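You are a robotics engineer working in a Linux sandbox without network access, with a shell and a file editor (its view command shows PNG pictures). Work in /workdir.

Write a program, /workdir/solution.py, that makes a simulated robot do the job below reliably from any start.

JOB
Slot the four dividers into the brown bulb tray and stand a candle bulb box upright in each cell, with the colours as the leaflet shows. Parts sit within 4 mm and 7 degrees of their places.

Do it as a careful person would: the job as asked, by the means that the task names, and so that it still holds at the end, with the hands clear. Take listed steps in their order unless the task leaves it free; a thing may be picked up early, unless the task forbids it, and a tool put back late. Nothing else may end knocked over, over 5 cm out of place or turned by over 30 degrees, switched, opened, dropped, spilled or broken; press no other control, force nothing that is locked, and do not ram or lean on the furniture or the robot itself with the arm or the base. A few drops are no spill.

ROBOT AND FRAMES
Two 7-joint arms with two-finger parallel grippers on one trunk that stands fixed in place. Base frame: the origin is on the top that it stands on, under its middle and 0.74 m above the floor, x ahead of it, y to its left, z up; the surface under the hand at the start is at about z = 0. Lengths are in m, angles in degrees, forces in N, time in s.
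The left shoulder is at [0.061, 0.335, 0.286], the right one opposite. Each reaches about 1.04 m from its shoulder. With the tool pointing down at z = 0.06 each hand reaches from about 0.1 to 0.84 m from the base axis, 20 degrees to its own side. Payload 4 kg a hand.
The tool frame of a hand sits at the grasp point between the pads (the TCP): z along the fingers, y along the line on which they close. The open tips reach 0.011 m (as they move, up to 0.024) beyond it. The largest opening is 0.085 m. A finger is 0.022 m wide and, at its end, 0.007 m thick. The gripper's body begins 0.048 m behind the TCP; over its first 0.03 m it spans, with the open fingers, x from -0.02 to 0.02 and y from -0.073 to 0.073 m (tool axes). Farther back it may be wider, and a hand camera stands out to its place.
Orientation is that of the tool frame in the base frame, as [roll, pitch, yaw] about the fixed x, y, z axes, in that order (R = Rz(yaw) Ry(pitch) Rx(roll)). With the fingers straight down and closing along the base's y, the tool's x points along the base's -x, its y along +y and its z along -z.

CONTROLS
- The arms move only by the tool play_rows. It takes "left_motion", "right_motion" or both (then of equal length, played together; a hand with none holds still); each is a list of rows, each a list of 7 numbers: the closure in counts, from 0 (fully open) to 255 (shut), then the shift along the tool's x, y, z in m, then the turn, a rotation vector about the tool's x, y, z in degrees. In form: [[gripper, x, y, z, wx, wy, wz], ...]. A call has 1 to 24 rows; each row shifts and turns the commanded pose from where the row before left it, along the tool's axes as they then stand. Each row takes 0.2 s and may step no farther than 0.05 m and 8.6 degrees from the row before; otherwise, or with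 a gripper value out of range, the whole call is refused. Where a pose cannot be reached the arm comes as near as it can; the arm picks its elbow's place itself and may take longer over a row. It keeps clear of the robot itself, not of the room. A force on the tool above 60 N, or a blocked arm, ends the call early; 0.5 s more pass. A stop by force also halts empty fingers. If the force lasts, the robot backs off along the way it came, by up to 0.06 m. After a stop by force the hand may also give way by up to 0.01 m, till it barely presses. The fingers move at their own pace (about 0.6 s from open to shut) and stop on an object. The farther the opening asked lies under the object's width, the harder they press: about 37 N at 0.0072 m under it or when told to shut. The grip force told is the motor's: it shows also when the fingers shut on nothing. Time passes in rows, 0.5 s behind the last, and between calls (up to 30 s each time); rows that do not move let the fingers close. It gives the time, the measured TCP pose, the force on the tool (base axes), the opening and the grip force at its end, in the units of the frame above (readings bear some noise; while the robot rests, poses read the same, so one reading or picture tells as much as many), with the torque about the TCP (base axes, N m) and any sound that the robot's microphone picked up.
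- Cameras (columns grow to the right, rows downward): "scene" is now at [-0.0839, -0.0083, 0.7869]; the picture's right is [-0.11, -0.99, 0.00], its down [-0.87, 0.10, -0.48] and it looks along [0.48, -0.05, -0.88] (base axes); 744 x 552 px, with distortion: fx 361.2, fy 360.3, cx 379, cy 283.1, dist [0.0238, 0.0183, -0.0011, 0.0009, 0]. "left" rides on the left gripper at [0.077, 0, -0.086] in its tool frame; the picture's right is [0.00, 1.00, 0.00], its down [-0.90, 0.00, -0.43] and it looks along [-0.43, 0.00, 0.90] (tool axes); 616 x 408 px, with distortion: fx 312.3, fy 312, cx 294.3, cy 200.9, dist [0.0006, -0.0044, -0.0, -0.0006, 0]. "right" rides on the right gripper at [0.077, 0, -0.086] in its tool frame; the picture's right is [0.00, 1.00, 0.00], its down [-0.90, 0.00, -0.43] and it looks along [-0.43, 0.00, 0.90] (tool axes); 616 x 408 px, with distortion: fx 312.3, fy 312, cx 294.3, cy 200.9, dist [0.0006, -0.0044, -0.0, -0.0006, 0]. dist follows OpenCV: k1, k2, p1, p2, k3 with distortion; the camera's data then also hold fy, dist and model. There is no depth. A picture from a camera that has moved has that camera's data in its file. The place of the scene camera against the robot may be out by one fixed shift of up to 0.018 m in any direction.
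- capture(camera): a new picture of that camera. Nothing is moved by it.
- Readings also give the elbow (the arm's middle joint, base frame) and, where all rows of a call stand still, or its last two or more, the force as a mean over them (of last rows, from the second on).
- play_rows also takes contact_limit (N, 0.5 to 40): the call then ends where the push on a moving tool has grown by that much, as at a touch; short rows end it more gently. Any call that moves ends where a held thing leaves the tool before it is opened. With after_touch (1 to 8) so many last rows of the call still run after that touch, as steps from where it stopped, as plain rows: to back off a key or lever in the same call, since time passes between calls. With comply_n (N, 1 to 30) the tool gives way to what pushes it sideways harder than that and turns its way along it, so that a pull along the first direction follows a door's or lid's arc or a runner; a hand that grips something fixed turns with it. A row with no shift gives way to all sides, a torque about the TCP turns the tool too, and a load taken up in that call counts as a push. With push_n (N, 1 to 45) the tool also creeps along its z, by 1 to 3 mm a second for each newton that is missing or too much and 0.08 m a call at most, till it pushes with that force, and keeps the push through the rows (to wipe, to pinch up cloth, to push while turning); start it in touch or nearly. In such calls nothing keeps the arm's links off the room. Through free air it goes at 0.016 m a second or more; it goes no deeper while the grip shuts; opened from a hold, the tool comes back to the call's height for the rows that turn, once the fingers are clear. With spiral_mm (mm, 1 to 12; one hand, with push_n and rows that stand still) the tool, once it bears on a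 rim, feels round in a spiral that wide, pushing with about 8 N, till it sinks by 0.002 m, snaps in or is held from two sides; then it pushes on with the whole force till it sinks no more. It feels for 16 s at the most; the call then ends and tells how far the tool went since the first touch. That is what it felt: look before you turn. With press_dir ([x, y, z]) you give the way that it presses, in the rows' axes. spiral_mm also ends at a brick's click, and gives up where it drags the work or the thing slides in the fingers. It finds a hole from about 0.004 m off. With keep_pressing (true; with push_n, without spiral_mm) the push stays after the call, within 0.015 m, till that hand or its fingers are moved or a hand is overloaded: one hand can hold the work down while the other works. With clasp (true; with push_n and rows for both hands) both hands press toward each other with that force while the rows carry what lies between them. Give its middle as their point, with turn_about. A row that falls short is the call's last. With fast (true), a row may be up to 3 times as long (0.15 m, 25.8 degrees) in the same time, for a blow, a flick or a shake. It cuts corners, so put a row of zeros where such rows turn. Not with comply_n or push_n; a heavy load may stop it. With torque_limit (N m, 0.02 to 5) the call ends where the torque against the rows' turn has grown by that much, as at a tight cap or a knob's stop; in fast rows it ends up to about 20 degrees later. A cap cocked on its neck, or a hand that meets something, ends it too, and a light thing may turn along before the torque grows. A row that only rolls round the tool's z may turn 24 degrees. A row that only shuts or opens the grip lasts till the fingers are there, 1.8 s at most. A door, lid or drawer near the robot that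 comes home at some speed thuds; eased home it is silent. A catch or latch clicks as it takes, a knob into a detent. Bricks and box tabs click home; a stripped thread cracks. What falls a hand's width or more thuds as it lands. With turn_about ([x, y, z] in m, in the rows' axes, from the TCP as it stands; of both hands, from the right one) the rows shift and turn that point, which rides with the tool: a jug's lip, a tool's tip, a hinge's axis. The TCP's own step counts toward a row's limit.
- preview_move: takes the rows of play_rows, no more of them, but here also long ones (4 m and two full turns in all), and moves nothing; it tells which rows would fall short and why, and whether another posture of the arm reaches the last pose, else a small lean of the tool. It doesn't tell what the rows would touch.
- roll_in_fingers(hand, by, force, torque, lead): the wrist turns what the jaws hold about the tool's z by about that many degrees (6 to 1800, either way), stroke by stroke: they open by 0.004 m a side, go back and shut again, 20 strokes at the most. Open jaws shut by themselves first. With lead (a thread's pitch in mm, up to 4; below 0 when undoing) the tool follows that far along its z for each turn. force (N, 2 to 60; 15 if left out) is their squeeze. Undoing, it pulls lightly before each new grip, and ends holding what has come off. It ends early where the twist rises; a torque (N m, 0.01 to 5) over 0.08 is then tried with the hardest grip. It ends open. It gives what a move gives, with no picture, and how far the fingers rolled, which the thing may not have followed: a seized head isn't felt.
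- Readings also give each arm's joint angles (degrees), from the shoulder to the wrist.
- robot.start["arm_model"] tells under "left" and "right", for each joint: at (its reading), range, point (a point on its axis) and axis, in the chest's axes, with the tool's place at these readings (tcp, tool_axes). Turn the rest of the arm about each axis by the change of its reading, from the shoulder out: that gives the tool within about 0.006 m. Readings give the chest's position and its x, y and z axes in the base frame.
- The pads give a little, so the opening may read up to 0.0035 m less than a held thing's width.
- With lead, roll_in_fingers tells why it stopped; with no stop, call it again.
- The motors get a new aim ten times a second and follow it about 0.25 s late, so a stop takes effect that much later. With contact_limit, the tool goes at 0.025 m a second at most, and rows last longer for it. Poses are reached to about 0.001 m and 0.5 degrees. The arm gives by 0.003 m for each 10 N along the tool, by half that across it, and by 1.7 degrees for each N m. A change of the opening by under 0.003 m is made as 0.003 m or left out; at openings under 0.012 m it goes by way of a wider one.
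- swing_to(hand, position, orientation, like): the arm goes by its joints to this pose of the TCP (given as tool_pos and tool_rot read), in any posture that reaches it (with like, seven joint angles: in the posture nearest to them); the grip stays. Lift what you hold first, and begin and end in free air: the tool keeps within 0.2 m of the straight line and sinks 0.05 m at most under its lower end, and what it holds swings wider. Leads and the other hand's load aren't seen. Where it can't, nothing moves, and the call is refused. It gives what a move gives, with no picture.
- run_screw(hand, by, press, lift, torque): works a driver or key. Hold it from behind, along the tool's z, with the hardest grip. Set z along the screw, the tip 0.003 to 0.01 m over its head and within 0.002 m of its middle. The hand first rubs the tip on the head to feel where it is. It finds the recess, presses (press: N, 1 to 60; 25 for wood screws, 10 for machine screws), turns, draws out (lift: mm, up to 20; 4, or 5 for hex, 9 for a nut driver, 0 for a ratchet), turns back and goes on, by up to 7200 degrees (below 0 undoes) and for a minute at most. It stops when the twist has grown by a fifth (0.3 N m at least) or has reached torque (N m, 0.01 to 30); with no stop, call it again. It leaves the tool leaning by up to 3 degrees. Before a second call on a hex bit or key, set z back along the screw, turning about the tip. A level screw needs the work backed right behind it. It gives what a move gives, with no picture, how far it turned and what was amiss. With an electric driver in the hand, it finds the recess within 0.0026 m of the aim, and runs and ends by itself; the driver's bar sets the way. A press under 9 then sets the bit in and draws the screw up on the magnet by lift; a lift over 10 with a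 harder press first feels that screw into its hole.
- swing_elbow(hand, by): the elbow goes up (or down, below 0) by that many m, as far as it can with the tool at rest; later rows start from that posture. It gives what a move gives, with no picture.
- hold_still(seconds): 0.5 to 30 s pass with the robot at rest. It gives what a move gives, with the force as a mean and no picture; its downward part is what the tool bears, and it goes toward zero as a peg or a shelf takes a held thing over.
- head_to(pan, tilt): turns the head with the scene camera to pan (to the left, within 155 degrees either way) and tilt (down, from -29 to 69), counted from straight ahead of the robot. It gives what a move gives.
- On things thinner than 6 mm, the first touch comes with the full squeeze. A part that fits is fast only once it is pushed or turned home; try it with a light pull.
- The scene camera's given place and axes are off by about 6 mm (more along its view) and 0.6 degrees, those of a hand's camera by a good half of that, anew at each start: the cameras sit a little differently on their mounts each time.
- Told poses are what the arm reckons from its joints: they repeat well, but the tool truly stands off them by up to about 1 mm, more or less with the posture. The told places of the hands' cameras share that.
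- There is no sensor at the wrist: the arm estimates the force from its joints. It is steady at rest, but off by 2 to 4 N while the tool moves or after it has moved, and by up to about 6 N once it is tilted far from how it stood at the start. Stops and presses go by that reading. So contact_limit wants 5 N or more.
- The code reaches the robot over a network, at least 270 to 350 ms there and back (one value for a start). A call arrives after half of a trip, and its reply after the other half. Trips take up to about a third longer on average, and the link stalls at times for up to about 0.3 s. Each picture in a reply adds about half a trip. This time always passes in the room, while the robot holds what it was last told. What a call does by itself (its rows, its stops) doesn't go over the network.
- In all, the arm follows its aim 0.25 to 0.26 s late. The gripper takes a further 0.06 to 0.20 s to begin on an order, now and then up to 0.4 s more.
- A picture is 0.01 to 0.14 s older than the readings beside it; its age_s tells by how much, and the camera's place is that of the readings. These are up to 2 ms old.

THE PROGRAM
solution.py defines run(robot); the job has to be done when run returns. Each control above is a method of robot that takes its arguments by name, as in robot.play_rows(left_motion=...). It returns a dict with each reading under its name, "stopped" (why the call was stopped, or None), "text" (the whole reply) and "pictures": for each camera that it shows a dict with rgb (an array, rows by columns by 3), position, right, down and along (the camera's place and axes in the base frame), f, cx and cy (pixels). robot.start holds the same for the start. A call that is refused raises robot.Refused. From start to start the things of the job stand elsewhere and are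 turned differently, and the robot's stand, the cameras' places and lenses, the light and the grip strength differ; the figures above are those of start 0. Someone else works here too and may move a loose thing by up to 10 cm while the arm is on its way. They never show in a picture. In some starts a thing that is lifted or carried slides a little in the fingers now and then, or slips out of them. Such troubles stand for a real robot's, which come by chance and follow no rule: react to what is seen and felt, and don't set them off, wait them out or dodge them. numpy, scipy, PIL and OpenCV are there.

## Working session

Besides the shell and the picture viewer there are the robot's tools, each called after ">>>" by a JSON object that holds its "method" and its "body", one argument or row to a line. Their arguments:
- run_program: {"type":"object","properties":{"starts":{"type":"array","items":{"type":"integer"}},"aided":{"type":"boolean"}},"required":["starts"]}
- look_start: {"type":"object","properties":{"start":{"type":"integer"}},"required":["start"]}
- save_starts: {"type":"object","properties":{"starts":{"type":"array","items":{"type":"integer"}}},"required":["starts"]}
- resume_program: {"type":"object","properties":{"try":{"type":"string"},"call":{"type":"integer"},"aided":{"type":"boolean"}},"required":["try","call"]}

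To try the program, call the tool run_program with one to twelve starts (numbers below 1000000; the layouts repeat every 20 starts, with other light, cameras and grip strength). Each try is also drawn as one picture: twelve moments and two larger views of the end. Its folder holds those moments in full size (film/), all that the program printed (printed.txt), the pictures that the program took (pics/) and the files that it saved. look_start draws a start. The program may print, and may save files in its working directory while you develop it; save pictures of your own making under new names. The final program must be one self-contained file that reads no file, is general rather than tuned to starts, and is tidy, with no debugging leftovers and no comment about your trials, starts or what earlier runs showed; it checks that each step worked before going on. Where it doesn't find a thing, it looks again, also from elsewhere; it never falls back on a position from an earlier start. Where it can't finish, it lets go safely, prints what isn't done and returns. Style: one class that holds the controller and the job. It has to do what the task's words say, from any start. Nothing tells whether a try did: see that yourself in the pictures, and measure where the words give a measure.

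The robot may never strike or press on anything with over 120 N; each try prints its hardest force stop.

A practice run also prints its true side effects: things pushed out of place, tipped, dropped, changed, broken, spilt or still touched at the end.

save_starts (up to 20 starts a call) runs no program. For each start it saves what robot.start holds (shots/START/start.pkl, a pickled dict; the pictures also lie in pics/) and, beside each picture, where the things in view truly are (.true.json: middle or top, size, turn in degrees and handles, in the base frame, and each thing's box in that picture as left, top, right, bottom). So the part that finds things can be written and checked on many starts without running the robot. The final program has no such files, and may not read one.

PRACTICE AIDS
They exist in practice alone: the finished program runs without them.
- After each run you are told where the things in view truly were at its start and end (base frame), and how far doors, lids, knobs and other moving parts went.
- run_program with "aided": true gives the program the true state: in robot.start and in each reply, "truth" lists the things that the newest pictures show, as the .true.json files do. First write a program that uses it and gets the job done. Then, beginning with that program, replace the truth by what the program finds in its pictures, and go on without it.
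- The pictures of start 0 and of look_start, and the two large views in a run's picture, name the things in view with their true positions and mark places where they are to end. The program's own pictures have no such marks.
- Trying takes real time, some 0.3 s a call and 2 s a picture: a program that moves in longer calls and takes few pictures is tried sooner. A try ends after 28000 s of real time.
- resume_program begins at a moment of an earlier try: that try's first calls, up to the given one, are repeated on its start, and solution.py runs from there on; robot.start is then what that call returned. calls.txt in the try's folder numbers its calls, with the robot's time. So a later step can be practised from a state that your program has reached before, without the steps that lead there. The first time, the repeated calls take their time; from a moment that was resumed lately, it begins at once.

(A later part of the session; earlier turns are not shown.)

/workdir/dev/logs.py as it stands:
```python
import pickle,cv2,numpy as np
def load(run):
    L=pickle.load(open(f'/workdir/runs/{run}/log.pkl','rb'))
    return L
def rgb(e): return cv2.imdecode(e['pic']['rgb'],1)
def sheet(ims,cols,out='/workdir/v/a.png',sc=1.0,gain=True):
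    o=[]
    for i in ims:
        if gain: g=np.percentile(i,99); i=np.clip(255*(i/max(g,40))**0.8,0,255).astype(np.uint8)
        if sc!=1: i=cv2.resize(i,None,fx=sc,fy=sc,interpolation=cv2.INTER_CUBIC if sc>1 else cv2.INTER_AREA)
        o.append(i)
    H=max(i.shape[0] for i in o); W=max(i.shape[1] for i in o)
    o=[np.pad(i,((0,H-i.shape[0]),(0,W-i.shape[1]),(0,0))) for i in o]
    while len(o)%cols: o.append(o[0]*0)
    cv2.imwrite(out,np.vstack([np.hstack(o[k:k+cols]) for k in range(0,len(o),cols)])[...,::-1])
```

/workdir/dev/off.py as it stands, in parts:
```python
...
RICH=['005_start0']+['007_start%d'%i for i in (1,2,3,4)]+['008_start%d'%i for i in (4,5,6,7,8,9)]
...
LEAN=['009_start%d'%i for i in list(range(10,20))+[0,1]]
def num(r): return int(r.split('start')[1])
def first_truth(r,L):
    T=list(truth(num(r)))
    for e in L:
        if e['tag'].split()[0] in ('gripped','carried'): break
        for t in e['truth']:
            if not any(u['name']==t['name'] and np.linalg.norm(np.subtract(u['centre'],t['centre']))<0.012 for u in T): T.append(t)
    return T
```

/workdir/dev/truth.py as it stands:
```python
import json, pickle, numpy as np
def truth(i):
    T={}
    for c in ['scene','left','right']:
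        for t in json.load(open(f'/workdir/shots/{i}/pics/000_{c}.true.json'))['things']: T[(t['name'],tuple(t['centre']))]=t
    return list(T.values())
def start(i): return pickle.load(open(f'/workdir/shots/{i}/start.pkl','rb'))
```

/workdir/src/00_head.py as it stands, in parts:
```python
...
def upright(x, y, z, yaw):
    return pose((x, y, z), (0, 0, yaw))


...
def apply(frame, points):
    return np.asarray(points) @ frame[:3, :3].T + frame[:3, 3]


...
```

```bash
cd /workdir && cat src/20_arm.py src/30_move.py
```

```text
    # ------------------------------------------------------------------ arm model

    def read_arm_model(self, hand):
        start = self.robot.start
        model = start["arm_model"][hand]
        chest = pose(start["chest position"], np.array(start["chest axes"]).T)
        points, axes = apply(chest, model["point"]), unit(np.array(model["axis"]) @ chest[:3, :3].T)
        tool_axes = Rotation.from_matrix(np.array(model["tool_axes"]).T).as_matrix()
        tool = chest @ pose(model["tcp"], tool_axes)
        links = [UP, points[3] - points[1], points[5] - points[3], tool[:3, 2]]
        signs = np.ones(7)
        signs[::2] = [np.sign(axis @ link) for axis, link in zip(axes[::2], links)]
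        return Record(at=np.radians(model["at"]), limits=np.radians(model["range"]), points=points,
                      axes=axes, tool=tool, signs=signs,
                      shoulder=np.r_[points[0, :2], points[1, 2]])

    def forward(self, hand, joints):
        """Tool poses, joint points and joint axes for rows of joint angles."""
        arm = self.arms[hand]
        turn, shift = np.tile(np.eye(3), (len(joints), 1, 1)), np.zeros((len(joints), 3))
        points, axes = [], []
        for i, (point, axis) in enumerate(zip(arm.points, arm.axes)):
            points.append(turn @ point + shift)
            axes.append(turn @ axis)
            turn = turn @ spin(axis, joints[:, i] - arm.at[i])
            shift = points[-1] - turn @ point
        tools = np.tile(np.eye(4), (len(joints), 1, 1))
        tools[:, :3, :3], tools[:, :3, 3] = turn, shift
        return tools @ arm.tool, np.stack(points, 1), np.stack(axes, 1)

    def track(self, hand, joints, goals, steps=4):
        """The least change of each posture that brings the tool to its goal, and whether it does."""
        goals = np.broadcast_to(goals, (len(joints), 4, 4))
        for _ in range(steps):
            tools, points, axes = self.forward(hand, joints)
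            turn = goals[:, :3, :3] @ tools[:, :3, :3].swapaxes(1, 2)
            error = np.c_[goals[:, :3, 3] - tools[:, :3, 3], Rotation.from_matrix(turn).as_rotvec()]
            jacobian = np.concatenate([np.cross(axes, tools[:, None, :3, 3] - points), axes], 2)
            normal = jacobian.swapaxes(1, 2) @ jacobian + 1e-5 * np.eye(6)
            change = (jacobian @ np.linalg.solve(normal, error[..., None]))[..., 0]
            joints = joints + np.clip(change, -0.3, 0.3)
        return joints, np.abs(error).max(1) < 0.002

    def postures(self, hand, goal):
        """Elbow-up postures for a tool pose, and how far the elbow is swung aside in each."""
        arm = self.arms[hand]
        swivel = np.radians([0, 10, -10, 20, -20, 35, -35, 50, -50])
        span = goal[:3, 3] - WRIST_TO_TCP * goal[:3, 2] - arm.shoulder
        reach = np.linalg.norm(span)
        if not 0.2 < reach < UPPER_ARM + FOREARM - 0.01:
            return np.zeros((0, 7)), np.zeros(0)
        along = (reach ** 2 + UPPER_ARM ** 2 - FOREARM ** 2) / (2 * reach)
        aside = spin(unit(span), swivel) @ unit(UP - span * span[2] / reach ** 2)
        elbow = along * unit(span) + np.sqrt(UPPER_ARM ** 2 - along ** 2) * aside
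        upper, hinge = unit(elbow), unit(np.cross(elbow, span))
        shoulder = np.stack([np.cross(hinge, upper), hinge, upper], 2)
        bend = np.arccos(np.sum(upper * unit(span - elbow), 1))
        wrist = (shoulder @ spin((0, 1, 0), bend)).swapaxes(1, 2) @ goal[:3, :3]
        first, last = roll_pitch_roll(shoulder), roll_pitch_roll(wrist)
        twisted = np.abs(first[:, 2]) > np.pi / 2
        first[twisted] = first[twisted] * [1, -1, 1] + [np.pi, 0, np.pi]
        angles = np.c_[first, bend, last + [0, 0, np.pi]]
        joints, reached = self.track(hand, wrapped(angles * arm.signs), goal, steps=6)
        return wrapped(joints[reached]), swivel[reached]

    def joint_room(self, hand, joints):
        """The least angle that is left to any joint's limit."""
        low, high = self.arms[hand].limits.T
        room = np.minimum(joints - low, high - joints)
        return (room - np.radians([5, 5, 5, 2, 5, 3, 10])).min(-1)

    # ------------------------------------------------------------------ clearance

    def hand_spheres(self, opening, load=None):
        """Spheres (x, y, z, radius) in the tool frame that cover the hand and what it holds."""
        tip, pad = tip_reach(opening), opening / 2
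        side = [(x, pad + 0.007, tip - z, 0.008) for x in (-0.005, 0.005) for z in (0.007, 0.019, 0.031)]
        side += [(0, pad + 0.014, tip - 0.052, 0.018), (0, 0.04 + pad / 2.3, -0.048, 0.02),
                 (0, 0.05, -0.072, 0.02), (0.058, 0.022, -0.15, 0.03)]
        spheres = side + [(x, -y, z, r) for x, y, z, r in side]
        spheres += [(0, 0, -0.072, 0.028), (-0.04, 0, -0.1, 0.027), (0.082, 0, -0.096, 0.022),
                    (0.05, 0, -0.11, 0.015)]
        spheres += [(0, 0, -z, 0.042) for z in np.arange(0.12, 0.27, 0.035)]
        if load is not None:
            radius = max(load.size.min() / 2, 0.008) * 1.2
            grid = [np.linspace(-1, 1, int(s / 0.03) + 1) * (s / 2 - 0.008) * (s > 0.04) for s in load.size]
            spheres += [(*p, radius) for p in apply(load.in_hand, list(itertools.product(*grid)))]
        return np.array(spheres)

    def body_spheres(self, hand, joints, opening, load=None):
        """Centres and radii of the spheres of the hand, forearm and upper arm, in that order."""
        tools, points, _ = self.forward(hand, joints)
        spheres = self.hand_spheres(opening, load)
        centres = [spheres[:, :3] @ tools[:, :3, :3].swapaxes(1, 2) + tools[:, None, :3, 3]]
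        radii = [spheres[:, 3]]
        for near, far, count, radius in ((5, 3, 8, 0.058), (3, 1, 10, 0.062)):
            share = np.linspace(0, 1, count)[:, None]
            centres.append(points[:, None, near] * (1 - share) + points[:, None, far] * share)
            radii.append(np.full(count, radius))
        return np.concatenate(centres, 1), np.concatenate(radii), len(spheres)

    def obstacles(self, ignore=()):
        """Blocks (pose, size) that stand for the room, the mast and the things on the bench."""
        blocks = [(pose((0.3, 0, -0.5)), (3, 4, 1)),
                  (pose((0, self.wall - 0.5, 0)), (4, 1.04, 4)),
                  (pose((0, 0, 0.05)), (0.15, 0.065, 0.1)), (pose((0, 0, 0.03)), (0.1, 0.1, 0.06)),
                  (pose((-0.04, 0, 0.42), (0, -0.13, 0)), (0.08, 0.06, 0.7)),
                  (pose((-0.09, 0, 0.8)), (0.2, 0.2, 0.15))]
        if self.leaflet is not None:
            blocks.append((self.leaflet @ SHEET_POSE @ pose((0.035, 0, 0.15)), (0.08, SHEET[0] + 0.02, 0.31)))
            blocks.append((self.leaflet @ pose((0.16, 0, 0.13)), (0.08, SHEET[0] + 0.02, 0.28)))
        if self.tray is not None and "tray" not in ignore:
            blocks.append((self.tray @ pose((0, 0, TRAY[2] / 2)), TRAY))
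            blocks.append((self.tray @ pose((0, 0, 0.012)), (*BOARD[:2], 0.024)))
        if self.rack is not None and "rack" not in ignore:
            blocks.append((self.rack @ pose((0, 0, RACK[2] / 2)), RACK))
        things = self.boxes + self.dividers + list(self.seated.values())
        return blocks + [(t.pose, t.size) for t in things if not any(t is other for other in ignore)]

    def clearance(self, hand, joints, opening, load=None, ignore=()):
        """The least gap between the arm and anything else, for each row of joint angles."""
        centres, radii, in_hand = self.body_spheres(hand, joints, opening, load)
        gaps = np.full(len(joints), np.inf)
        for frame, size in self.obstacles(ignore):
            beyond = np.abs(apply(inverse(frame), centres)) - np.asarray(size) / 2
            distance = np.linalg.norm(np.maximum(beyond, 0), axis=2) + np.minimum(beyond.max(2), 0)
            gaps = np.minimum(gaps, (distance - radii).min(1))
        for arm in self.arms.values():
            offset = centres[:, :in_hand] - arm.shoulder
            offset[..., 2] = np.maximum(offset[..., 2], 0)
            girth = np.where(centres[:, :in_hand, 2] > 0.17, 0.075, 0.052)
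            gaps = np.minimum(gaps, (np.linalg.norm(offset, axis=2) - girth - radii[:in_hand]).min(1))
        own_upper_arm = centres[:, :in_hand, None] - centres[:, None, -10:]
        gaps = np.minimum(gaps, (np.linalg.norm(own_upper_arm, axis=3).min(2) - 0.06 - radii[:in_hand]).min(1))
        other = self.other(hand)
        others, sizes, _ = self.body_spheres(other, self.joints(other)[None], self.opening[other],
                                             self.load[other])
        apart = np.linalg.norm(centres[:, :, None] - others[0], axis=3) - radii[:, None] - sizes
        return np.minimum(gaps, apart.min((1, 2)) - 0.02)

    def plan(self, hand, path, opening, load=None, ignore=()):
        """The best posture at the first of these tool poses from which the arm can follow them all.

        Gives its joints, the least gap on the way and a cost, or None.
        """
        joints, swivel = self.postures(hand, path[-1])
        good = np.ones(len(joints), bool)
        gaps, room = np.full(len(joints), np.inf), np.full(len(joints), np.inf)
        for goal in self.waypoints(path[::-1], 0.025):
            if not good.any():
                return None
            joints, reached = self.track(hand, joints, goal)
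            room = np.minimum(room, self.joint_room(hand, joints))
            gaps = np.minimum(gaps, self.clearance(hand, joints, opening, load, ignore))
            good &= reached & (room > 0) & (gaps > 0)
        if not good.any():
            return None
        travel = np.abs(joints - self.joints(hand)).max(1)
        cost = (0.6 * np.abs(swivel) + 0.08 * travel + 100 * np.maximum(0.012 - gaps, 0)
                + 15 * np.maximum(0.04 - gaps, 0) + 3 * np.maximum(0.1 - room, 0))
        best = np.argmin(np.where(good, cost, np.inf))
        return Record(hand=hand, joints=joints[best], path=path, gap=gaps[best], cost=cost[best])

    @staticmethod
    def waypoints(path, step, turn_step=0.14):
        """Poses along straight lines through the path, no farther apart than the steps."""
        points = [path[0]]
        for a, b in zip(path, path[1:]):
            shift, turn = b[:3, 3] - a[:3, 3], turn_of(inverse(a) @ b)
            count = int(max(np.linalg.norm(shift) / step, np.linalg.norm(turn) / turn_step)) + 1
            points += [shifted(a @ pose(turn=turn * i / count), shift * i / count)
                       for i in range(1, count + 1)]
        return points

    def route(self, hand, goal):
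        """Postures through which the arm can swing to the goal posture without touching anything."""
        start = self.joints(hand)
        opening, load = self.opening[hand], self.load[hand]
        needed = min(0.02, self.clearance(hand, np.array([start, goal]), opening, load).min() - 0.003)

        def raised(joints, height):
            tool = self.forward(hand, joints[None])[0][0]
            inward = (self.arms[hand].shoulder + [0.25, 0, 0] - tool[:3, 3]) * [1, 1, 0]
            return self.track(hand, joints[None], shifted(tool, height * (UP + inward)), 8)[0][0]

        def clear(a, b):
            way = np.linspace(a, b, int(np.abs(b - a).max() / 0.06) + 2)
            return (self.clearance(hand, way, opening, load).min() >= needed
                    and self.joint_room(hand, b) > -0.03)

        options = [[]]
        for height in (0.06, 0.15):
            over_start, over_goal = raised(start, height), raised(goal, height)
            options += [[over_goal], [over_start], [over_start, over_goal]]
        for share in (0.5, 0.0, 1.0):
            middle = np.r_[self.high_posture(hand)[:6], start[6] + share * (goal[6] - start[6])]
            options += [[middle], [over_start, middle, over_goal]]
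        for vias in options:
            stops = [start] + vias + [goal]
            if all(clear(a, b) for a, b in zip(stops, stops[1:])):
                return stops[1:]
        return None

    def high_posture(self, hand):
        """A posture with the hand high and near its own shoulder."""
        shoulder = self.arms[hand].shoulder
        place = (shoulder[0] + 0.25, 0.8 * shoulder[1], 0.42)
        return self.postures(hand, tool_down(place, np.pi))[0][0]

    # ------------------------------------------------------------------ moving

    @staticmethod
    def other(hand):
        return HANDS[1 - HANDS.index(hand)]

    def tool(self, hand):
        turn = Rotation.from_euler("xyz", self.readings[f"{hand}_tool_rot"], degrees=True)
        return pose(self.readings[f"{hand}_tool_pos"], turn.as_matrix())

    def joints(self, hand):
        return np.radians(self.readings[f"{hand}_joint angles"])

    def take_reply(self, hand, reply, aim):
        """Notes a move's readings; gives the reason for which it stopped early, or None."""
        self.readings = reply
        astray = np.linalg.norm(self.tool(hand)[:3, 3] - aim[:3, 3]) > 0.004
        self.aim[hand] = self.tool(hand) if reply["stopped"] or astray else aim
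        return reply["stopped"] or ("fell short" if astray else None)

    def move(self, hand, *path, step=0.025, **options):
        """Moves the tool along straight lines; gives the reason for an early stop, or None."""
        points = self.waypoints([self.aim[hand], *path], step)
        for first in range(0, len(points) - 1, 24):
            part = points[first:first + 25]
            changes = [inverse(a) @ b for a, b in zip(part, part[1:])]
            rows = [[self.closure[hand], *c[:3, 3].tolist(), *np.degrees(turn_of(c)).tolist()]
                    for c in changes]
            reply = self.robot.play_rows(**{f"{hand}_motion": rows}, **options)
            stop = self.take_reply(hand, reply, part[-1])
            if stop:
                return stop
        return None

    def grip(self, hand, opening):
        """Drives the fingers to an opening; gives the opening that they reach."""
        self.closure[hand] = int(round(255 * (1 - opening / FULL_OPENING)))
        rows = [[self.closure[hand], 0, 0, 0, 0, 0, 0]] * 2
        self.take_reply(hand, self.robot.play_rows(**{f"{hand}_motion": rows}), self.aim[hand])
        self.opening[hand] = self.readings[f"{hand}_grip_width"]
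        return self.opening[hand]

    def swing(self, hand, goal):
        """Swings the arm to a posture, in pieces short enough to keep to the checked way."""
        stops = self.route(hand, goal)
        if stops is None:
            raise Trouble(f"no clear way for the {hand} arm")
        for stop in stops:
            start = self.joints(hand)
            pieces = int((np.abs(stop - start) / np.radians([50, 40, 50, 50, 60, 50, 150])).max()) + 1
            for joints in np.linspace(start, stop, pieces + 1)[1:]:
                tool = self.forward(hand, joints[None])[0][0]
                angles = Rotation.from_matrix(tool[:3, :3]).as_euler("xyz", degrees=True)
                try:
                    reply = self.robot.swing_to(hand=hand, position=tool[:3, 3].tolist(),
                                                orientation=angles.tolist(),
                                                like=np.degrees(joints).tolist())
                except self.robot.Refused as refusal:
                    raise Trouble(f"the {hand} arm cannot swing: {refusal}") from None
                reason = self.take_reply(hand, reply, tool)
                if reason:
                    raise Trouble(f"the {hand} arm stopped: {reason}")

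    def go(self, hand, goal):
        """Swings the tool to a pose in free air, in the best posture for it."""
        plan = self.plan(hand, [goal], self.opening[hand], self.load[hand])
        if plan is None:
            raise Trouble(f"the {hand} hand cannot reach {np.round(goal[:3, 3], 2)}")
        self.swing(hand, plan.joints)

    def park(self, hand):
        """Takes the hand up and to its own side, out of the other's way."""
        shoulder = self.arms[hand].shoulder
        place = np.array([shoulder[0] + 0.27, shoulder[1] * (1.15 if hand == "left" else 1.0), 0.38])
        if np.linalg.norm(self.tool(hand)[:3, 3] - place) > 0.02:
            plans = [self.plan(hand, [tool_down(place, facing)], self.opening[hand], self.load[hand])
                     for facing in np.radians([-90, -40, 40, 90, 180])]
            self.swing(hand, self.cheapest(plans, f"the {hand} arm has no place to wait").joints)

    @staticmethod
    def cheapest(plans, complaint):
        plans = [plan for plan in plans if plan is not None]
        if not plans:
            raise Trouble(complaint)
        return min(plans, key=lambda plan: plan.cost)
```

```bash
cd /workdir && cat aided4.py; cat off.py; cat logs.py
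```

```text
cat: aided4.py: No such file or directory
cat: off.py: No such file or directory
cat: logs.py: No such file or directory
```

```bash
cd /workdir/dev && ls -la && cat aided4.py; cat off.py; cat logs.py
```

```text
total 216
drwxr-xr-x 2 agent agent  4096 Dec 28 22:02 .
drwxr-xr-x 9 agent agent  4096 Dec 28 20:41 ..
-rw-r--r-- 1 agent agent  8042 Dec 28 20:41 aided1.py
-rw-r--r-- 1 agent agent  9479 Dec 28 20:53 aided2.py
-rw-r--r-- 1 agent agent 10878 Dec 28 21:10 aided3.py
-rw-r--r-- 1 agent agent  9329 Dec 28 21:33 aided4.py
-rw-r--r-- 1 agent agent  4299 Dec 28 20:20 ba.py
-rw-r--r-- 1 agent agent  2006 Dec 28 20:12 base.py
-rw-r--r-- 1 agent agent  1731 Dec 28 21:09 c1.py
-rw-r--r-- 1 agent agent  1207 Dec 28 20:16 cam.py
-rw-r--r-- 1 agent agent  1215 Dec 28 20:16 kin.py
-rw-r--r-- 1 agent agent   755 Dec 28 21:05 logs.py
-rw-r--r-- 1 agent agent   252 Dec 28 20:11 mont.py
-rw-r--r-- 1 agent agent   367 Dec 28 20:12 mont2.py
-rw-r--r-- 1 agent agent  3972 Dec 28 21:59 off.py
-rw-r--r-- 1 agent agent   407 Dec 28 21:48 q1.py
-rw-r--r-- 1 agent agent  1060 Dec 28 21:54 q10.py
-rw-r--r-- 1 agent agent   830 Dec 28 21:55 q11.py
-rw-r--r-- 1 agent agent  2394 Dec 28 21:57 q12.py
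-rw-r--r-- 1 agent agent   524 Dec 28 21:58 q13.py
-rw-r--r-- 1 agent agent   798 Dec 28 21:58 q14.py
-rw-r--r-- 1 agent agent   951 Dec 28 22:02 q15.py
-rw-r--r-- 1 agent agent  3503 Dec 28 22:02 q16.py
-rw-r--r-- 1 agent agent  1040 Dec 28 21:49 q2.py
-rw-r--r-- 1 agent agent   432 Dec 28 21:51 q3.py
-rw-r--r-- 1 agent agent  1166 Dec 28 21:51 q4.py
-rw-r--r-- 1 agent agent   680 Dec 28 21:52 q5.py
-rw-r--r-- 1 agent agent   873 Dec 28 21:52 q6.py
-rw-r--r-- 1 agent agent  1681 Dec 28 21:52 q7.py
-rw-r--r-- 1 agent agent   868 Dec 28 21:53 q8.py
-rw-r--r-- 1 agent agent   612 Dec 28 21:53 q9.py
-rw-r--r-- 1 agent agent  1247 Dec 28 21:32 s1.py
-rw-r--r-- 1 agent agent   788 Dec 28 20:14 sheet.py
-rw-r--r-- 1 agent agent   766 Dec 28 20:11 summ.py
-rw-r--r-- 1 agent agent  1193 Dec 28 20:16 t1.py
-rw-r--r-- 1 agent agent  1422 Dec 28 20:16 t2.py
-rw-r--r-- 1 agent agent   824 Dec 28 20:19 t3.py
-rw-r--r-- 1 agent agent   753 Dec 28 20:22 t4.py
-rw-r--r-- 1 agent agent  1458 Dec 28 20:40 t5.py
-rw-r--r-- 1 agent agent  1623 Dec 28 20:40 t6.py
-rw-r--r-- 1 agent agent  1203 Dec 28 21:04 t7.py
-rw-r--r-- 1 agent agent   326 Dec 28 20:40 truth.py
-rw-r--r-- 1 agent agent   294 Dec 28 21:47 v1.py
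-rw-r--r-- 1 agent agent  1063 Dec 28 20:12 x1.py
-rw-r--r-- 1 agent agent  1461 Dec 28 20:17 x2.py
-rw-r--r-- 1 agent agent  1488 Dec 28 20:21 x3.py

import pickle, time
class Aided(BulbTrayJob):
    log=[]; fallen=set(); under=0.0035; ready=0
    def snap(s,cam,tag):
        r=s.robot.capture(camera=cam); s.truth=r['truth']
        p=dict(r['pictures'][cam]); p['rgb']=cv2.imencode('.png',p['rgb'])[1]
        s.log.append(dict(tag=tag,cam=cam,pic=p,truth=r['truth'],read={k:v for k,v in s.readings.items() if k not in('pictures','truth')}))
        s.update(r['truth']); return r['truth']
    def update(s,T):
        for t in T:
            c,y=np.array(t['centre']),np.radians(t['yaw']); n=t['name']
            for key,name,P in (('leaflet','tray leaflet',upright(c[0],c[1],0,y+np.pi/2)@pose((-0.0965,0,0))),('tray','brown bulb tray',upright(c[0],c[1],0,y+np.pi/2)),('rack','rack',upright(c[0],c[1],0,y))):
                if name in n:
                    if getattr(s,key) is not None and np.linalg.norm(getattr(s,key)[:3,3]-P[:3,3])>0.005: print('MOVED',t,s.readings['clock'])
                    setattr(s,key,P)
        s.wall=s.tray[1,3]-0.595
        for t in T:
            c,y=np.array(t['centre']),np.radians(t['yaw']); n=t['name']
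            if ('box' in n or ' divider' in n) and np.abs(apply(inverse(s.tray),c)[:2]/TRAY[:2]).max()>0.5:
                L=s.boxes if 'box' in n else s.dividers; kind=n.split()[0]
                if any(s.load[h] is not None and np.linalg.norm((s.tool(h)@s.load[h].in_hand)[:3,3]-c)<0.02 for h in HANDS): continue
                if t['tilt']>20 or c[2]>0.052:
                    if tuple(c) not in s.fallen: print('FALLEN',t); s.fallen.add(tuple(c))
                    continue
                m=[b for b in L if b.kind==kind and np.linalg.norm(b.pose[:3,3]-c)<0.015]
                if m:
                    if np.linalg.norm(m[0].pose[:3,3]-c)>0.004: print('SHIFTED',t)
                    m[0].pose=upright(*c,y)
                else:
                    if s.ready: print('NEW',t,s.readings['clock'])
                    L.append(Record(kind=kind,pose=upright(*c,y),size=BOX if 'box' in n else np.array([DIVIDER_LENGTH[kind],CARD,DIVIDER_HEIGHT])))
    def held(s,h,tag):
        T=s.snap(h,tag); tool=s.tool(h); ld=s.load[h]
        exp=(tool@ld.in_hand)[:3,3]
        t=min([t for t in T if t['name'].startswith(ld.kind)],key=lambda t:np.linalg.norm(np.array(t['centre'])-exp),default=None)
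        if t is None: return
        e=np.array(t['centre'])-exp
        if np.abs(e).max()>0.0016 or t['tilt']>1:
            print('    SLIDE',(tool[:3,:3].T@e*1000).round(1),t['tilt'],s.readings['clock']); ld.in_hand=inverse(tool)@shifted(tool@ld.in_hand,e*[0,0,1])
    def heard(s): return [l for l in s.readings['text'].split('\n') if 'heard' in l],s.readings['clock']
    def must(s,r):
        if r: raise Trouble(r)
    def pick(s,h,thing,grasps,opening,box):
        L=s.boxes if box else s.dividers
        s.grip(h,opening); plans=[]
        for g,extra in grasps:
            if plans and extra>min(p.cost for p in plans): break
            G=thing.pose@g
            for d in ([0,0,0.1],-0.09*G[:3,2]+[0,0,0.04]):
                p=s.plan(h,[shifted(G,d),G],opening,ignore=[thing])
                if p and s.route(h,p.joints) is not None: p.cost+=extra; p.g=g; plans.append(p); break
        if not plans: L[:]=[x for x in L if x is not thing]
        p=s.cheapest(plans,'no grasp'); s.swing(h,p.joints)
        for tag in ('hover','near'):
            T=s.snap(h,tag+' '+thing.kind)
            if not any(t['name'].startswith(thing.kind) and np.linalg.norm(np.array(t['centre'])-thing.pose[:3,3])<0.015 for t in T):
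                L[:]=[x for x in L if x is not thing]; s.move(h,p.path[0]); raise Trouble('gone at '+tag)
            G=thing.pose@p.g
            s.must(s.move(h,shifted(G,0.45*(p.path[0][:3,3]-p.path[1][:3,3])) if tag=='hover' else G,step=0.015))
        if box:
            for _ in range(4):
                s.grip(h,0.0372-s.under); F=s.readings[h+'_grasp_force']
                if 9.5<=F<=14: break
                s.under=min(s.under*11.5/max(F,1),s.under+0.002); s.grip(h,0.044)
        else: s.grip(h,0)
        thing.in_hand=inverse(s.tool(h))@thing.pose; thing.in_hand[1,3]=0
        L[:]=[x for x in L if x is not thing]; s.load[h]=thing
        s.must(s.move(h,shifted(s.aim[h],[0,0,0.01]),shifted(p.path[0],[0,0,0.025])))
        return p
    def put(s,h,targets,stop,opening,ignore,sides=None):
        ld=s.load[h]; plans=[]
        for T in targets:
            G=T@inverse(ld.in_hand); p=s.plan(h,[shifted(G,[0,0,0.115]),shifted(G,[0,0,stop])],s.opening[h],ignore=ignore)
            if p: p.T=T; plans.append(p)
        p=s.cheapest(plans,'no place'); s.swing(h,p.joints); s.held(h,'carried'); G=p.T@inverse(ld.in_hand)
        if sides is not None:
            sd=np.round(p.T[:3,:3].T@np.r_[sides,0]); corner=(sd-UP)*BOX/2; tilt=np.cross(UP,sd*0.005/BOX)
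            P=[p.T@pose(corner-sd*i+UP*(0.058-d),tilt*sh)@pose(-corner)@inverse(ld.in_hand) for i,d,sh in ((0,-0.052,0),(0,-0.036,0),(0.0025,-0.008,1),(0.0025,0.002,1),(-0.0012,0.0045,1),(-0.0002,0.013,1),(0,0.025,0))]
            s.must(s.move(h,*P[:3],contact_limit=7,step=0.005))
            s.must(s.move(h,*P[3:],step=0.002,contact_limit=10))
        r=s.move(h,shifted(G,[0,0,stop]),contact_limit=7,step=0.01); d=(s.tool(h)[:3,3]-G[:3,3])
        if d[2]>stop+0.01: raise Trouble('blocked %s %s'%(d,r))
        s.grip(h,opening); s.load[h]=None; ld.pose=p.T
        s.must(s.move(h,shifted(s.aim[h],[0,0,0.07])))
    def trouble(s,h,e):
        print('TROUBLE',str(e)[:110],s.heard(),s.tool(h)[:3,3].round(3)); s.snap(h,'trouble')
        if s.load[h] and 'left the tool' not in str(e): return True
        lost=s.load[h]; s.load[h]=None; s.grip(h,0.085); s.move(h,shifted(s.aim[h],[0,0,0.03])); at=s.tool(h)[:3,3]
        if lost:
            for f in (0,1.57,3.14):
                try: s.go(h,tool_down((at[0],at[1],0.24),f)); s.snap(h,'fallen')
                except Trouble as e: pass
        s.park(h); s.snap('scene','trouble'); return bool(lost and lost.size is BOX)
    def job(s):
        s.update(s.robot.start['truth'])
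        for h in HANDS:
            t=s.tool(h); s.move(h,shifted(t,[0,0,max(0.01,0.37-t[2,3])]))
        for h in HANDS: s.park(h)
        s.readings=s.robot.head_to(pan=-10,tilt=66); s.snap('scene','scene')
        h='right'
        for T in [tool_down((0.33,-0.3,0.36),-1.57),tool_down((0.3,-0.33,0.36),-2.6),tool_down((0.28,-0.1,0.36),3.14)]:
            if len(s.boxes)<8:
                try: s.go(h,T); s.snap(h,'survey')
                except Trouble as e: print(e)
        s.park(h); h='left'
        if len(s.dividers)<4: s.go(h,tool_down((0.33,s.tray[1,3]+0.22,0.3),3.14)); s.snap(h,'rack')
        s.ready=1
        for kind,y in (('long',0),('short',0),('short',1),('short',-1)):
          for att in range(3):
            try:
                d=[d for d in s.dividers if d.kind==kind]; print(kind,end=' ')
                if not d: break
                d=max(d,key=lambda d:d.pose[0,3])
                gs=[(tool_down((sx*(0.022 if kind=='short' else 0),0,0.029-0.005),f,np.radians(l))@pose((0,0,0.017-0.0255)),abs(l)/10) for l in (0,15,-15,25,-25,35,-35) for f,sx in ((0,1),(np.pi,-1))]
                s.pick(h,d,gs,0.02,0)
                Ts=[s.tray@upright(0,y*PITCH[1],TRAY_FLOOR+0.029,a+(np.pi/2 if kind=='long' else 0)) for a in (0,np.pi)]
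                s.put(h,Ts,-0.003,0.014,['tray']); break
            except Trouble as e:
                if s.trouble(h,e): return
        s.park(h); h='right'
        col=[['orange','blue','blue','green'],['green','blue','blue','orange']]
        for r,c in [(0,0),(0,1),(0,2),(0,3),(1,0),(1,2),(1,1),(1,3)]:
          for att in range(4):
            try:
                if not [b for b in s.boxes if b.kind==col[r][c]]: print('NO BOX',r,c); break
                b=max([b for b in s.boxes if b.kind==col[r][c]],key=lambda b:min(0.3,np.linalg.norm(b.pose[:2,3]-[0.06,-0.33]))); print(r,c,end=', ')
                drop=r==1 and c in(1,3); depth=0.018 if drop else 0.028
                gs=[(tool_down((0,0,0.05-depth+0.012),k*np.pi/2,np.radians(l))@pose((0,0,-0.0118)),abs(l)/10+3*(l!=0)) for l in (0,12,24,32,40,-40) for k in range(4)]
                p=s.pick(h,b,gs,0.056,1)
                if abs(p.g[2,2])<0.99:
                    spots=[np.array([x,y]) for x in np.arange(0.2,0.45,0.03) for y in np.arange(-0.35,-0.05,0.03) if np.hypot(x-0.06,y+0.33)>0.27 and abs(y-s.tray[1,3])>0.17]
                    sp=max(spots,key=lambda q:min([0.12]+[np.linalg.norm(q-o.pose[:2,3]) for o in s.boxes]))
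                    s.put(h,[upright(*sp,0.05,k*np.pi/4) for k in range(8)],-0.002,0.056,[]); s.boxes.append(b); continue
                Ts=[s.tray@upright((0.5-r)*PITCH[0],(c-1.5)*PITCH[1],TRAY_FLOOR+0.05,k*np.pi/2) for k in range(4)]
                Ts=[T for T in Ts if (abs((T@inverse(b.in_hand))[0,1])>0.7)==(r==0)]
                s.put(h,Ts,depth+0.002 if drop else -0.003,0.046,['tray']+list(s.seated.values()),(1-2*r,-1 if c==0 else 1)); s.seated[r,c]=b; break
            except Trouble as e:
                if s.trouble(h,e): return
        s.go(h,s.tray@tool_down((0,0,0.22),0,0)); s.snap(h,'final'); s.park(h); s.snap('scene','final'); print('END')
def run(robot):
    import io,contextlib
    j=Aided(robot); t=time.time()
    try: j.job()
    finally: pickle.dump(j.log,open('log.pkl','wb'))
import sys; sys.path.insert(0,'/workdir/dev')
from truth import truth,start
import glob
exec(''.join(open(f).read() for f in sorted(glob.glob('/workdir/src/*.py'))))
class FakeRobot:
    class Refused(Exception): pass
    def __init__(s,st): s.start=st
def make(i):
    s=BulbTrayJob(FakeRobot(start(i))); s.readings=dict(s.readings)
    for t in truth(i):
        c,y=np.array(t['centre']),np.radians(t['yaw']); n=t['name']; kind=n.split()[0]
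        if 'tray leaflet' in n: s.leaflet=upright(c[0],c[1],0,y+np.pi/2)@pose((-0.0965,0,0))
        elif 'bulb tray' in n: s.tray=upright(c[0],c[1],0,y+np.pi/2); s.wall=c[1]-0.595
        elif 'rack' in n: s.rack=upright(c[0],c[1],0,y)
        elif 'bulb box' in n: s.boxes.append(Record(kind=kind,pose=upright(*c,y),size=BOX))
        elif ' divider' in n: s.dividers.append(Record(kind=kind,pose=upright(*c,y),size=np.array([DIVIDER_LENGTH[kind],CARD,DIVIDER_HEIGHT])))
    def swing(hand,j):
        s.readings[hand+'_joint angles']=np.degrees(j); T=s.forward(hand,j[None])[0][0]
        s.readings[hand+'_tool_pos']=T[:3,3]; s.readings[hand+'_tool_rot']=Rotation.from_matrix(T[:3,:3]).as_euler('xyz',degrees=True); s.aim[hand]=T
    s.swing=swing
    for h in HANDS: s.park(h)
    return s
import logs
np.set_printoptions(suppress=True,linewidth=200,precision=2)
def blank(i):
    s=BulbTrayJob(FakeRobot(start(i%20))); s.readings=dict(s.readings); return s
def replay(s,e):
    s.readings=dict(e['read']); s.robot.capture=lambda camera:{'pictures':{camera:dict(e['pic'],rgb=logs.rgb(e))}}
    for h in HANDS: s.opening[h]=s.readings[h+'_grip_width']
    v=s.look(e['cam']); v.truth=e.get('truth'); v.tag=e['tag']; return v
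def tpose(T,name):
    o=[]
    for t in T:
        c,y=np.array(t['centre']),np.radians(t['yaw'])
        if name in t['name']:
            o.append(upright(c[0],c[1],0,y+np.pi/2)@pose((-0.0965,0,0)) if 'leaflet' in name else upright(c[0],c[1],0,y+np.pi/2) if 'tray' in name else upright(c[0],c[1],0,y) if 'rack' in name else upright(*c,y))
    return o
def show(v,sc=1,mask=False):
    im=np.clip(v.image,0,None)**0.8*150
    if mask: im[...,0]+=60*(v.nearness>0)
    return cv2.resize(np.clip(im,0,255).astype(np.uint8),None,fx=sc,fy=sc,interpolation=cv2.INTER_CUBIC)
def draw(im,v,frame,lines,col=(255,0,255),sc=1):
    for l in lines:
        p=(project(v,apply(frame,l[:6].reshape(2,3)))+.5)*sc-.5
        if p.min()>-5e3: cv2.line(im,np.int32(p[0]*8),np.int32(p[1]*8),col,1,cv2.LINE_AA,3)
def drawfit(im,v,f,sc=1):
    for p in f.parts:
        if p.view is v:
            for q,w,n in zip(project(v,apply(f.pose,p.points)),p.weights,p.normals):
                q=(q+.5)*sc-.5; d=n[::-1]*[1,-1]*2*sc; cv2.line(im,np.int32((q-d)*8),np.int32((q+d)*8),(int(255*(1-w)),int(255*w),0),1,cv2.LINE_AA,3)
def err(a,b,period=np.pi): return np.r_[(a[:3,3]-b[:3,3])*1000,np.degrees(wrapped(heading(a)-heading(b),period))]
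RICH=['005_start0']+['007_start%d'%i for i in (1,2,3,4)]+['008_start%d'%i for i in (4,5,6,7,8,9)]
def calibrated(r):
    import pickle
    M=pickle.load(open('/workdir/v/mounts.pkl','rb')); s=blank(int(r.split('start')[1]))
    for h in HANDS: s.mounts[h]=M[r,h]
    return s,logs.load(r)
def strip(v,F,w,h,res,marks=(-0.0015,0.0015)):
    u,vv=np.meshgrid(np.arange(-w/2,w/2,res),np.arange(h/2,-h/2,-res))
    im=cv2.remap(v.image,project(v,apply(F,np.dstack([u,vv,0*u]))).astype(np.float32),None,cv2.INTER_CUBIC)
    im=np.clip(im,0,None)**0.8*190; im=np.clip(im,0,255).astype(np.uint8)
    for g in marks:
        y=int(round((h/2-g)/res)); im[y,::6]=(0,255,255)
    return im
LEAN=['009_start%d'%i for i in list(range(10,20))+[0,1]]
def num(r): return int(r.split('start')[1])
def first_truth(r,L):
    T=list(truth(num(r)))
    for e in L:
        if e['tag'].split()[0] in ('gripped','carried'): break
        for t in e['truth']:
            if not any(u['name']==t['name'] and np.linalg.norm(np.subtract(u['centre'],t['centre']))<0.012 for u in T): T.append(t)
    return T
import pickle,cv2,numpy as np
def load(run):
    L=pickle.load(open(f'/workdir/runs/{run}/log.pkl','rb'))
    return L
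def rgb(e): return cv2.imdecode(e['pic']['rgb'],1)
def sheet(ims,cols,out='/workdir/v/a.png',sc=1.0,gain=True):
    o=[]
    for i in ims:
        if gain: g=np.percentile(i,99); i=np.clip(255*(i/max(g,40))**0.8,0,255).astype(np.uint8)
        if sc!=1: i=cv2.resize(i,None,fx=sc,fy=sc,interpolation=cv2.INTER_CUBIC if sc>1 else cv2.INTER_AREA)
        o.append(i)
    H=max(i.shape[0] for i in o); W=max(i.shape[1] for i in o)
    o=[np.pad(i,((0,H-i.shape[0]),(0,W-i.shape[1]),(0,0))) for i in o]
    while len(o)%cols: o.append(o[0]*0)
    cv2.imwrite(out,np.vstack([np.hstack(o[k:k+cols]) for k in range(0,len(o),cols)])[...,::-1])
```

```bash
cd /workdir/dev && cat q16.py; cat q14.py; cat q11.py; cat v1.py; ls ../runs; cat build*.sh 2>/dev/null
```

```text
exec(open('dev/off.py').read())
rng=np.random.default_rng(1)
def e6(a,b): d=inverse(b)@a; return np.r_[d[:3,3]*1000,np.degrees(turn_of(d))]
def rep(name,X):
    X=np.array(X); print(name,len(X)); print('  med',np.median(X,0)); print('  p90',np.percentile(np.abs(X),90,0)); print('  max',np.abs(X).max(0),'min support',X[:,-2].min().round(2))
R,C,HB,TB,TR,SD,SB,EM=[[] for _ in range(8)]
for r in RICH:
    s,L=calibrated(r); T=first_truth(r,L); rk=tpose(T,'rack')[0]; tr=tpose(T,'brown bulb tray')[0]; last=None; shown=[]
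    for k,e in enumerate(L):
        tag=e['tag'].split(); h=e['cam']
        if tag[0] in('scene','left','cal','survey','trouble','entered','in','gripped','lifted') or h=='scene': continue
        v=replay(s,e); blocks=[(upright(*t['centre'],np.radians(t['yaw'])),np.array(t['size'])) for t in e['truth'] if ' divider' in t['name'] or 'bulb box' in t['name']]
        if h=='left' and tag[0] in('rack','hover'):
            st=match_silhouette(v,v.colours['brown'],RACK_SHAPE.blocks,[rk@upright(.01,.01,0,a) for a in(-.1,-.03,.05,.12)],0.03)[1]
            f=fit([v],RACK_SHAPE,st,(.004,.004,0,0,0,.05)); R.append(np.r_[e6(f.pose,rk)[[0,1,5]],f.support,f.count]); last=v
        if h=='left' and tag[0]=='near':
            P=min(tpose(e['truth'],tag[1]+' div'),key=lambda P:abs(apply(inverse(v.carrier),P[:3,3])[1]))
            f=fit([last,v],DIVIDER_SHAPES[tag[1]],P@pose(rng.normal(size=3)*[.003,.001,.001]),(.004,.0015,.001,.01,.01,.015),placed(rk,RACK_SHAPE.blocks)); C.append(np.r_[e6(f.pose,P),f.support,f.count])
        if h=='right' and tag[0] in('carried','above'):
            P=min(tpose(e['truth'],'bulb box'),key=lambda P:np.linalg.norm(P[:3,3]-v.carrier[:3,3])); P0=P.copy()
            if np.linalg.norm(P[:3,3]-v.carrier[:3,3])<0.06 and abs(v.carrier[2,2])>.99:
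                a=heading(v.carrier@pose(turn=(0,np.pi,0))); P=upright(*P[:3,3],a+wrapped(heading(P)-a,np.pi/2))
                f=fit([v],BOX_SHAPE,P@pose(rng.normal(size=3)*[.001,.0003,.003]),(.002,.0007,.004,.008,.03,.008)); HB.append(np.r_[e6(f.pose,P),f.support,f.count])
                if np.abs(HB[-1][:3]).max()>2: print(r,k,HB[-1])
        if tag[0] in('above','carried') and np.linalg.norm(v.carrier[:2,3]-tr[:2,3])<0.1:
            t=tpose(e['truth'],'brown bulb tray')[0]
            f=fit([v],BOARD_SHAPE,tr@upright(.001,.001,0,0),(.0015,.0015,0,0,0,.008),blocks); TB.append(np.r_[e6(f.pose,tr)[[0,1,5]],f.support,f.count])
            g=fit([v],TRAY_SHAPE,f.pose,(.0007,.0007,0,0,0,.005),blocks); TR.append(np.r_[e6(g.pose,f.pose)[[0,1,5]]-e6(t,tr)[[0,1,5]],g.support,g.count])
        if tag[0]=='after' and h=='left': shown=[v]
        if tag[0]=='dividers':
            for t in e['truth']:
                if ' divider' in t['name'] and abs(t['centre'][0]-tr[0,3])<0.005:
                    P=upright(*t['centre'],np.radians(t['yaw'])); f=fit(shown+[v],DIVIDER_SHAPES[t['name'].split()[0]].top,P,(0,.001,.003,0,.03,.03)); SD.append(np.r_[e6(f.pose,P),f.support,f.count])
        if tag[0]=='after' and h=='right':
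            P=min(tpose(e['truth'],'bulb box'),key=lambda P:np.linalg.norm(P[:2,3]-v.carrier[:2,3]))
            if P[2,3]>0.06:
                f=fit([v],BOX_SHAPE,P@pose((.001,.001,.003)),(.0015,.0015,.006,0,0,.02),[b for b in blocks if np.linalg.norm(b[0][:3,3]-P[:3,3])>.01]+placed(tr,[standing(TRAY)])); SB.append(np.r_[e6(f.pose,P),f.support,f.count])
for n,X in zip('rack card heldbox board rim seated-div seated-box'.split(),(R,C,HB,TB,TR,SD,SB)): rep(n,X)
exec(open('dev/off.py').read())
ims=[]
for r in RICH:
    s,L=calibrated(r)
    for k,e in enumerate(L):
        if e['cam']=='right' and e['tag'].split()[0] in('hover','near'):
            v=replay(s,e); c=e['tag'].split()[1]; P=min(tpose(e['truth'],c+' candle'),key=lambda P:np.linalg.norm(P[:3,3]-(v.carrier@pose((0,0,0.08)))[:3,3]))
            b=fit_box(v,c,P[:3,3]+[0.005,-0.005,0],[]); x=err(b.pose,P,np.pi/2)
            if np.abs(x).max()>2 or b.support<0.55:
                f=fit([v],BOX_SHAPE,P,(.001,.001,0,0,0,.02)); print(r,k,e['tag'],x,round(b.support,2),round(b.filled,2),'| from truth',err(f.pose,P,np.pi/2),round(f.support,2))
                im=show(v); drawfit(im,v,fit([v],BOX_SHAPE,b.pose,(1e-4,1e-4,0,0,0,1e-3))); ims.append(im[40:340,180:440])
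logs.sheet(ims,6,gain=False)
exec(open('dev/off.py').read())
import time
for r in RICH+LEAN:
    L=logs.load(r); i=num(r); s=blank(i); T=first_truth(r,L); t0=time.time()
    v=replay(s,[e for e in L if e['tag']=='scene'][0])
    lf=find_leaflet(v); o=[r]
    o.append(None if lf is None else err(lf,tpose(T,'tray leaflet')[0]).round()[[0,1,3]])
    hid=[] if lf is None else placed(lf,LEAFLET_SHAPE.blocks)
    tr=find_brown(v,TRAY_SHAPE,hid); f=fit([v],BOARD_SHAPE,tr[0][1],(.005,.005,0,0,0,.06))
    o+=[[(round(a,2),round(b[1,3],2)) for a,b in tr[:2]],err(f.pose,tpose(T,'brown bulb tray')[0]).round()[[0,1,3]],round(f.support,2)]
    rk=find_brown(v,RACK_SHAPE,hid+placed(f.pose,[(a,b+0.02) for a,b in TRAY_SHAPE.blocks]))
    o+=[[(round(a,2),err(b,tpose(T,'rack')[0]).round()[[0,1,3]].tolist()) for a,b in rk[:2]],round(time.time()-t0,1)]
    print(*o)
import sys; sys.path.insert(0,'/workdir/dev')
import logs
L=logs.load(sys.argv[1])
if len(sys.argv)==2:
    print([(i,e['tag']) for i,e in enumerate(L)])
else:
    idx=eval(sys.argv[2]); logs.sheet([logs.rgb(L[i]) for i in idx],int(sys.argv[3]),sc=float(sys.argv[4]) if len(sys.argv)>4 else 1)
002_start0
003_start0
004_start0
005_start0
006_start0
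007_start1
007_start2
007_start3
007_start4
008_start4
008_start5
008_start6
008_start7
008_start8
008_start9
009_start0
009_start1
009_start10
009_start11
009_start12
009_start13
009_start14
009_start15
009_start16
009_start17
009_start18
009_start19
```

View /workdir/start0/pics/000_scene.png

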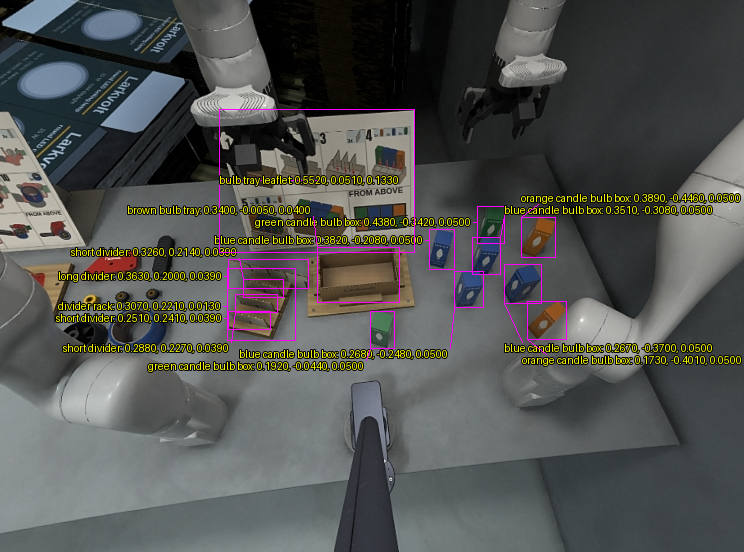

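```bash
cd /workdir && python3 dev/v1.py 008_start5 && cat > dev/map.py <<'E'
exec(open('/workdir/dev/off.py').read())
ims=[]
for i in range(20):
    T=list(truth(i))
    import os
    for r in RICH+LEAN:
        if num(r)==i:
            T=first_truth(r,logs.load(r)); break
    im=np.full((400,330,3),255,np.uint8)
    def px(p): p=np.asarray(p); return np.int32(np.stack([(p[...,0]+0.25)*330,(0.5-p[...,1])*330],-1))
    for t in T:
        n=t['name']; F=upright(*t['centre'],np.radians(t['yaw'])); q=apply(F,CORNERS[[0,2,6,4]]*t['size'])
        c={'blue':(0,0,255),'green':(0,160,0),'orange':(255,128,0)}.get(n.split()[0],(90,90,90))
        cv2.polylines(im,[px(q)],True,c,1)
    for y in (.335,-.335): cv2.circle(im,tuple(px([.061,y]).tolist()),16,(0,0,0),1)
    cv2.circle(im,tuple(px([0,0]).tolist()),16,(0,0,0),1)
    cv2.putText(im,'%d n=%d'%(i,sum('bulb box' in t['name'] for t in T)),(5,15),0,0.5,(0,0,0)); cv2.rectangle(im,(0,0),(329,399),(200,200,200))
    ims.append(im)
logs.sheet(ims,5,gain=False)
E
python3 dev/map.py; cp v/a.png v/map.png
```

```text
[(0, 'left side'), (1, 'scene'), (2, 'cal'), (3, 'cal'), (4, 'cal'), (5, 'cal'), (6, 'cal'), (7, 'cal'), (8, 'survey'), (9, 'survey'), (10, 'survey'), (11, 'survey'), (12, 'survey'), (13, 'cal'), (14, 'cal'), (15, 'cal'), (16, 'cal'), (17, 'cal'), (18, 'cal'), (19, 'rack'), (20, 'hover long'), (21, 'near long'), (22, 'gripped'), (23, 'lifted'), (24, 'carried'), (25, 'above'), (26, 'entered'), (27, 'in'), (28, 'after long'), (29, 'hover short'), (30, 'near short'), (31, 'gripped'), (32, 'lifted'), (33, 'carried'), (34, 'above'), (35, 'entered'), (36, 'in'), (37, 'after short'), (38, 'hover short'), (39, 'near short'), (40, 'gripped'), (41, 'lifted'), (42, 'carried'), (43, 'above'), (44, 'entered'), (45, 'in'), (46, 'after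 short'), (47, 'hover short'), (48, 'near short'), (49, 'gripped'), (50, 'lifted'), (51, 'carried'), (52, 'above'), (53, 'entered'), (54, 'in'), (55, 'after short'), (56, 'dividers'), (57, 'dividers'), (58, 'hover orange'), (59, 'near orange'), (60, 'gripped'), (61, 'lifted'), (62, 'carried'), (63, 'above'), (64, 'entered'), (65, 'in'), (66, 'after orange'), (67, 'hover blue'), (68, 'near blue'), (69, 'gripped'), (70, 'lifted'), (71, 'carried'), (72, 'above'), (73, 'entered'), (74, 'in'), (75, 'after blue'), (76, 'hover blue'), (77, 'near blue'), (78, 'gripped'), (79, 'lifted'), (80, 'carried'), (81, 'above'), (82, 'entered'), (83, 'in'), (84, 'after blue'), (85, 'hover green'), (86, 'near green'), (87, 'gripped'), (88, 'lifted'), (89, 'carried'), (90, 'above'), (91, 'entered'), (92, 'in'), (93, 'after green'), (94, 'hover green'), (95, 'near green'), (96, 'gripped'), (97, 'lifted'), (98, 'carried'), (99, 'above'), (100, 'after green'), (101, 'staged'), (102, 'hover green'), (103, 'near green'), (104, 'gripped'), (105, 'lifted'), (106, 'carried'), (107, 'above'), (108, 'entered'), (109, 'in'), (110, 'after green'), (111, 'hover blue'), (112, 'near blue'), (113, 'gripped'), (114, 'lifted'), (115, 'carried'), (116, 'above'), (117, 'entered'), (118, 'above'), (119, 'entered'), (120, 'in'), (121, 'after blue'), (122, 'hover blue'), (123, 'near blue'), (124, 'gripped'), (125, 'lifted'), (126, 'carried'), (127, 'above'), (128, 'after blue'), (129, 'staged'), (130, 'hover blue'), (131, 'near blue'), (132, 'gripped'), (133, 'lifted'), (134, 'carried'), (135, 'trouble'), (136, 'trouble')]
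```

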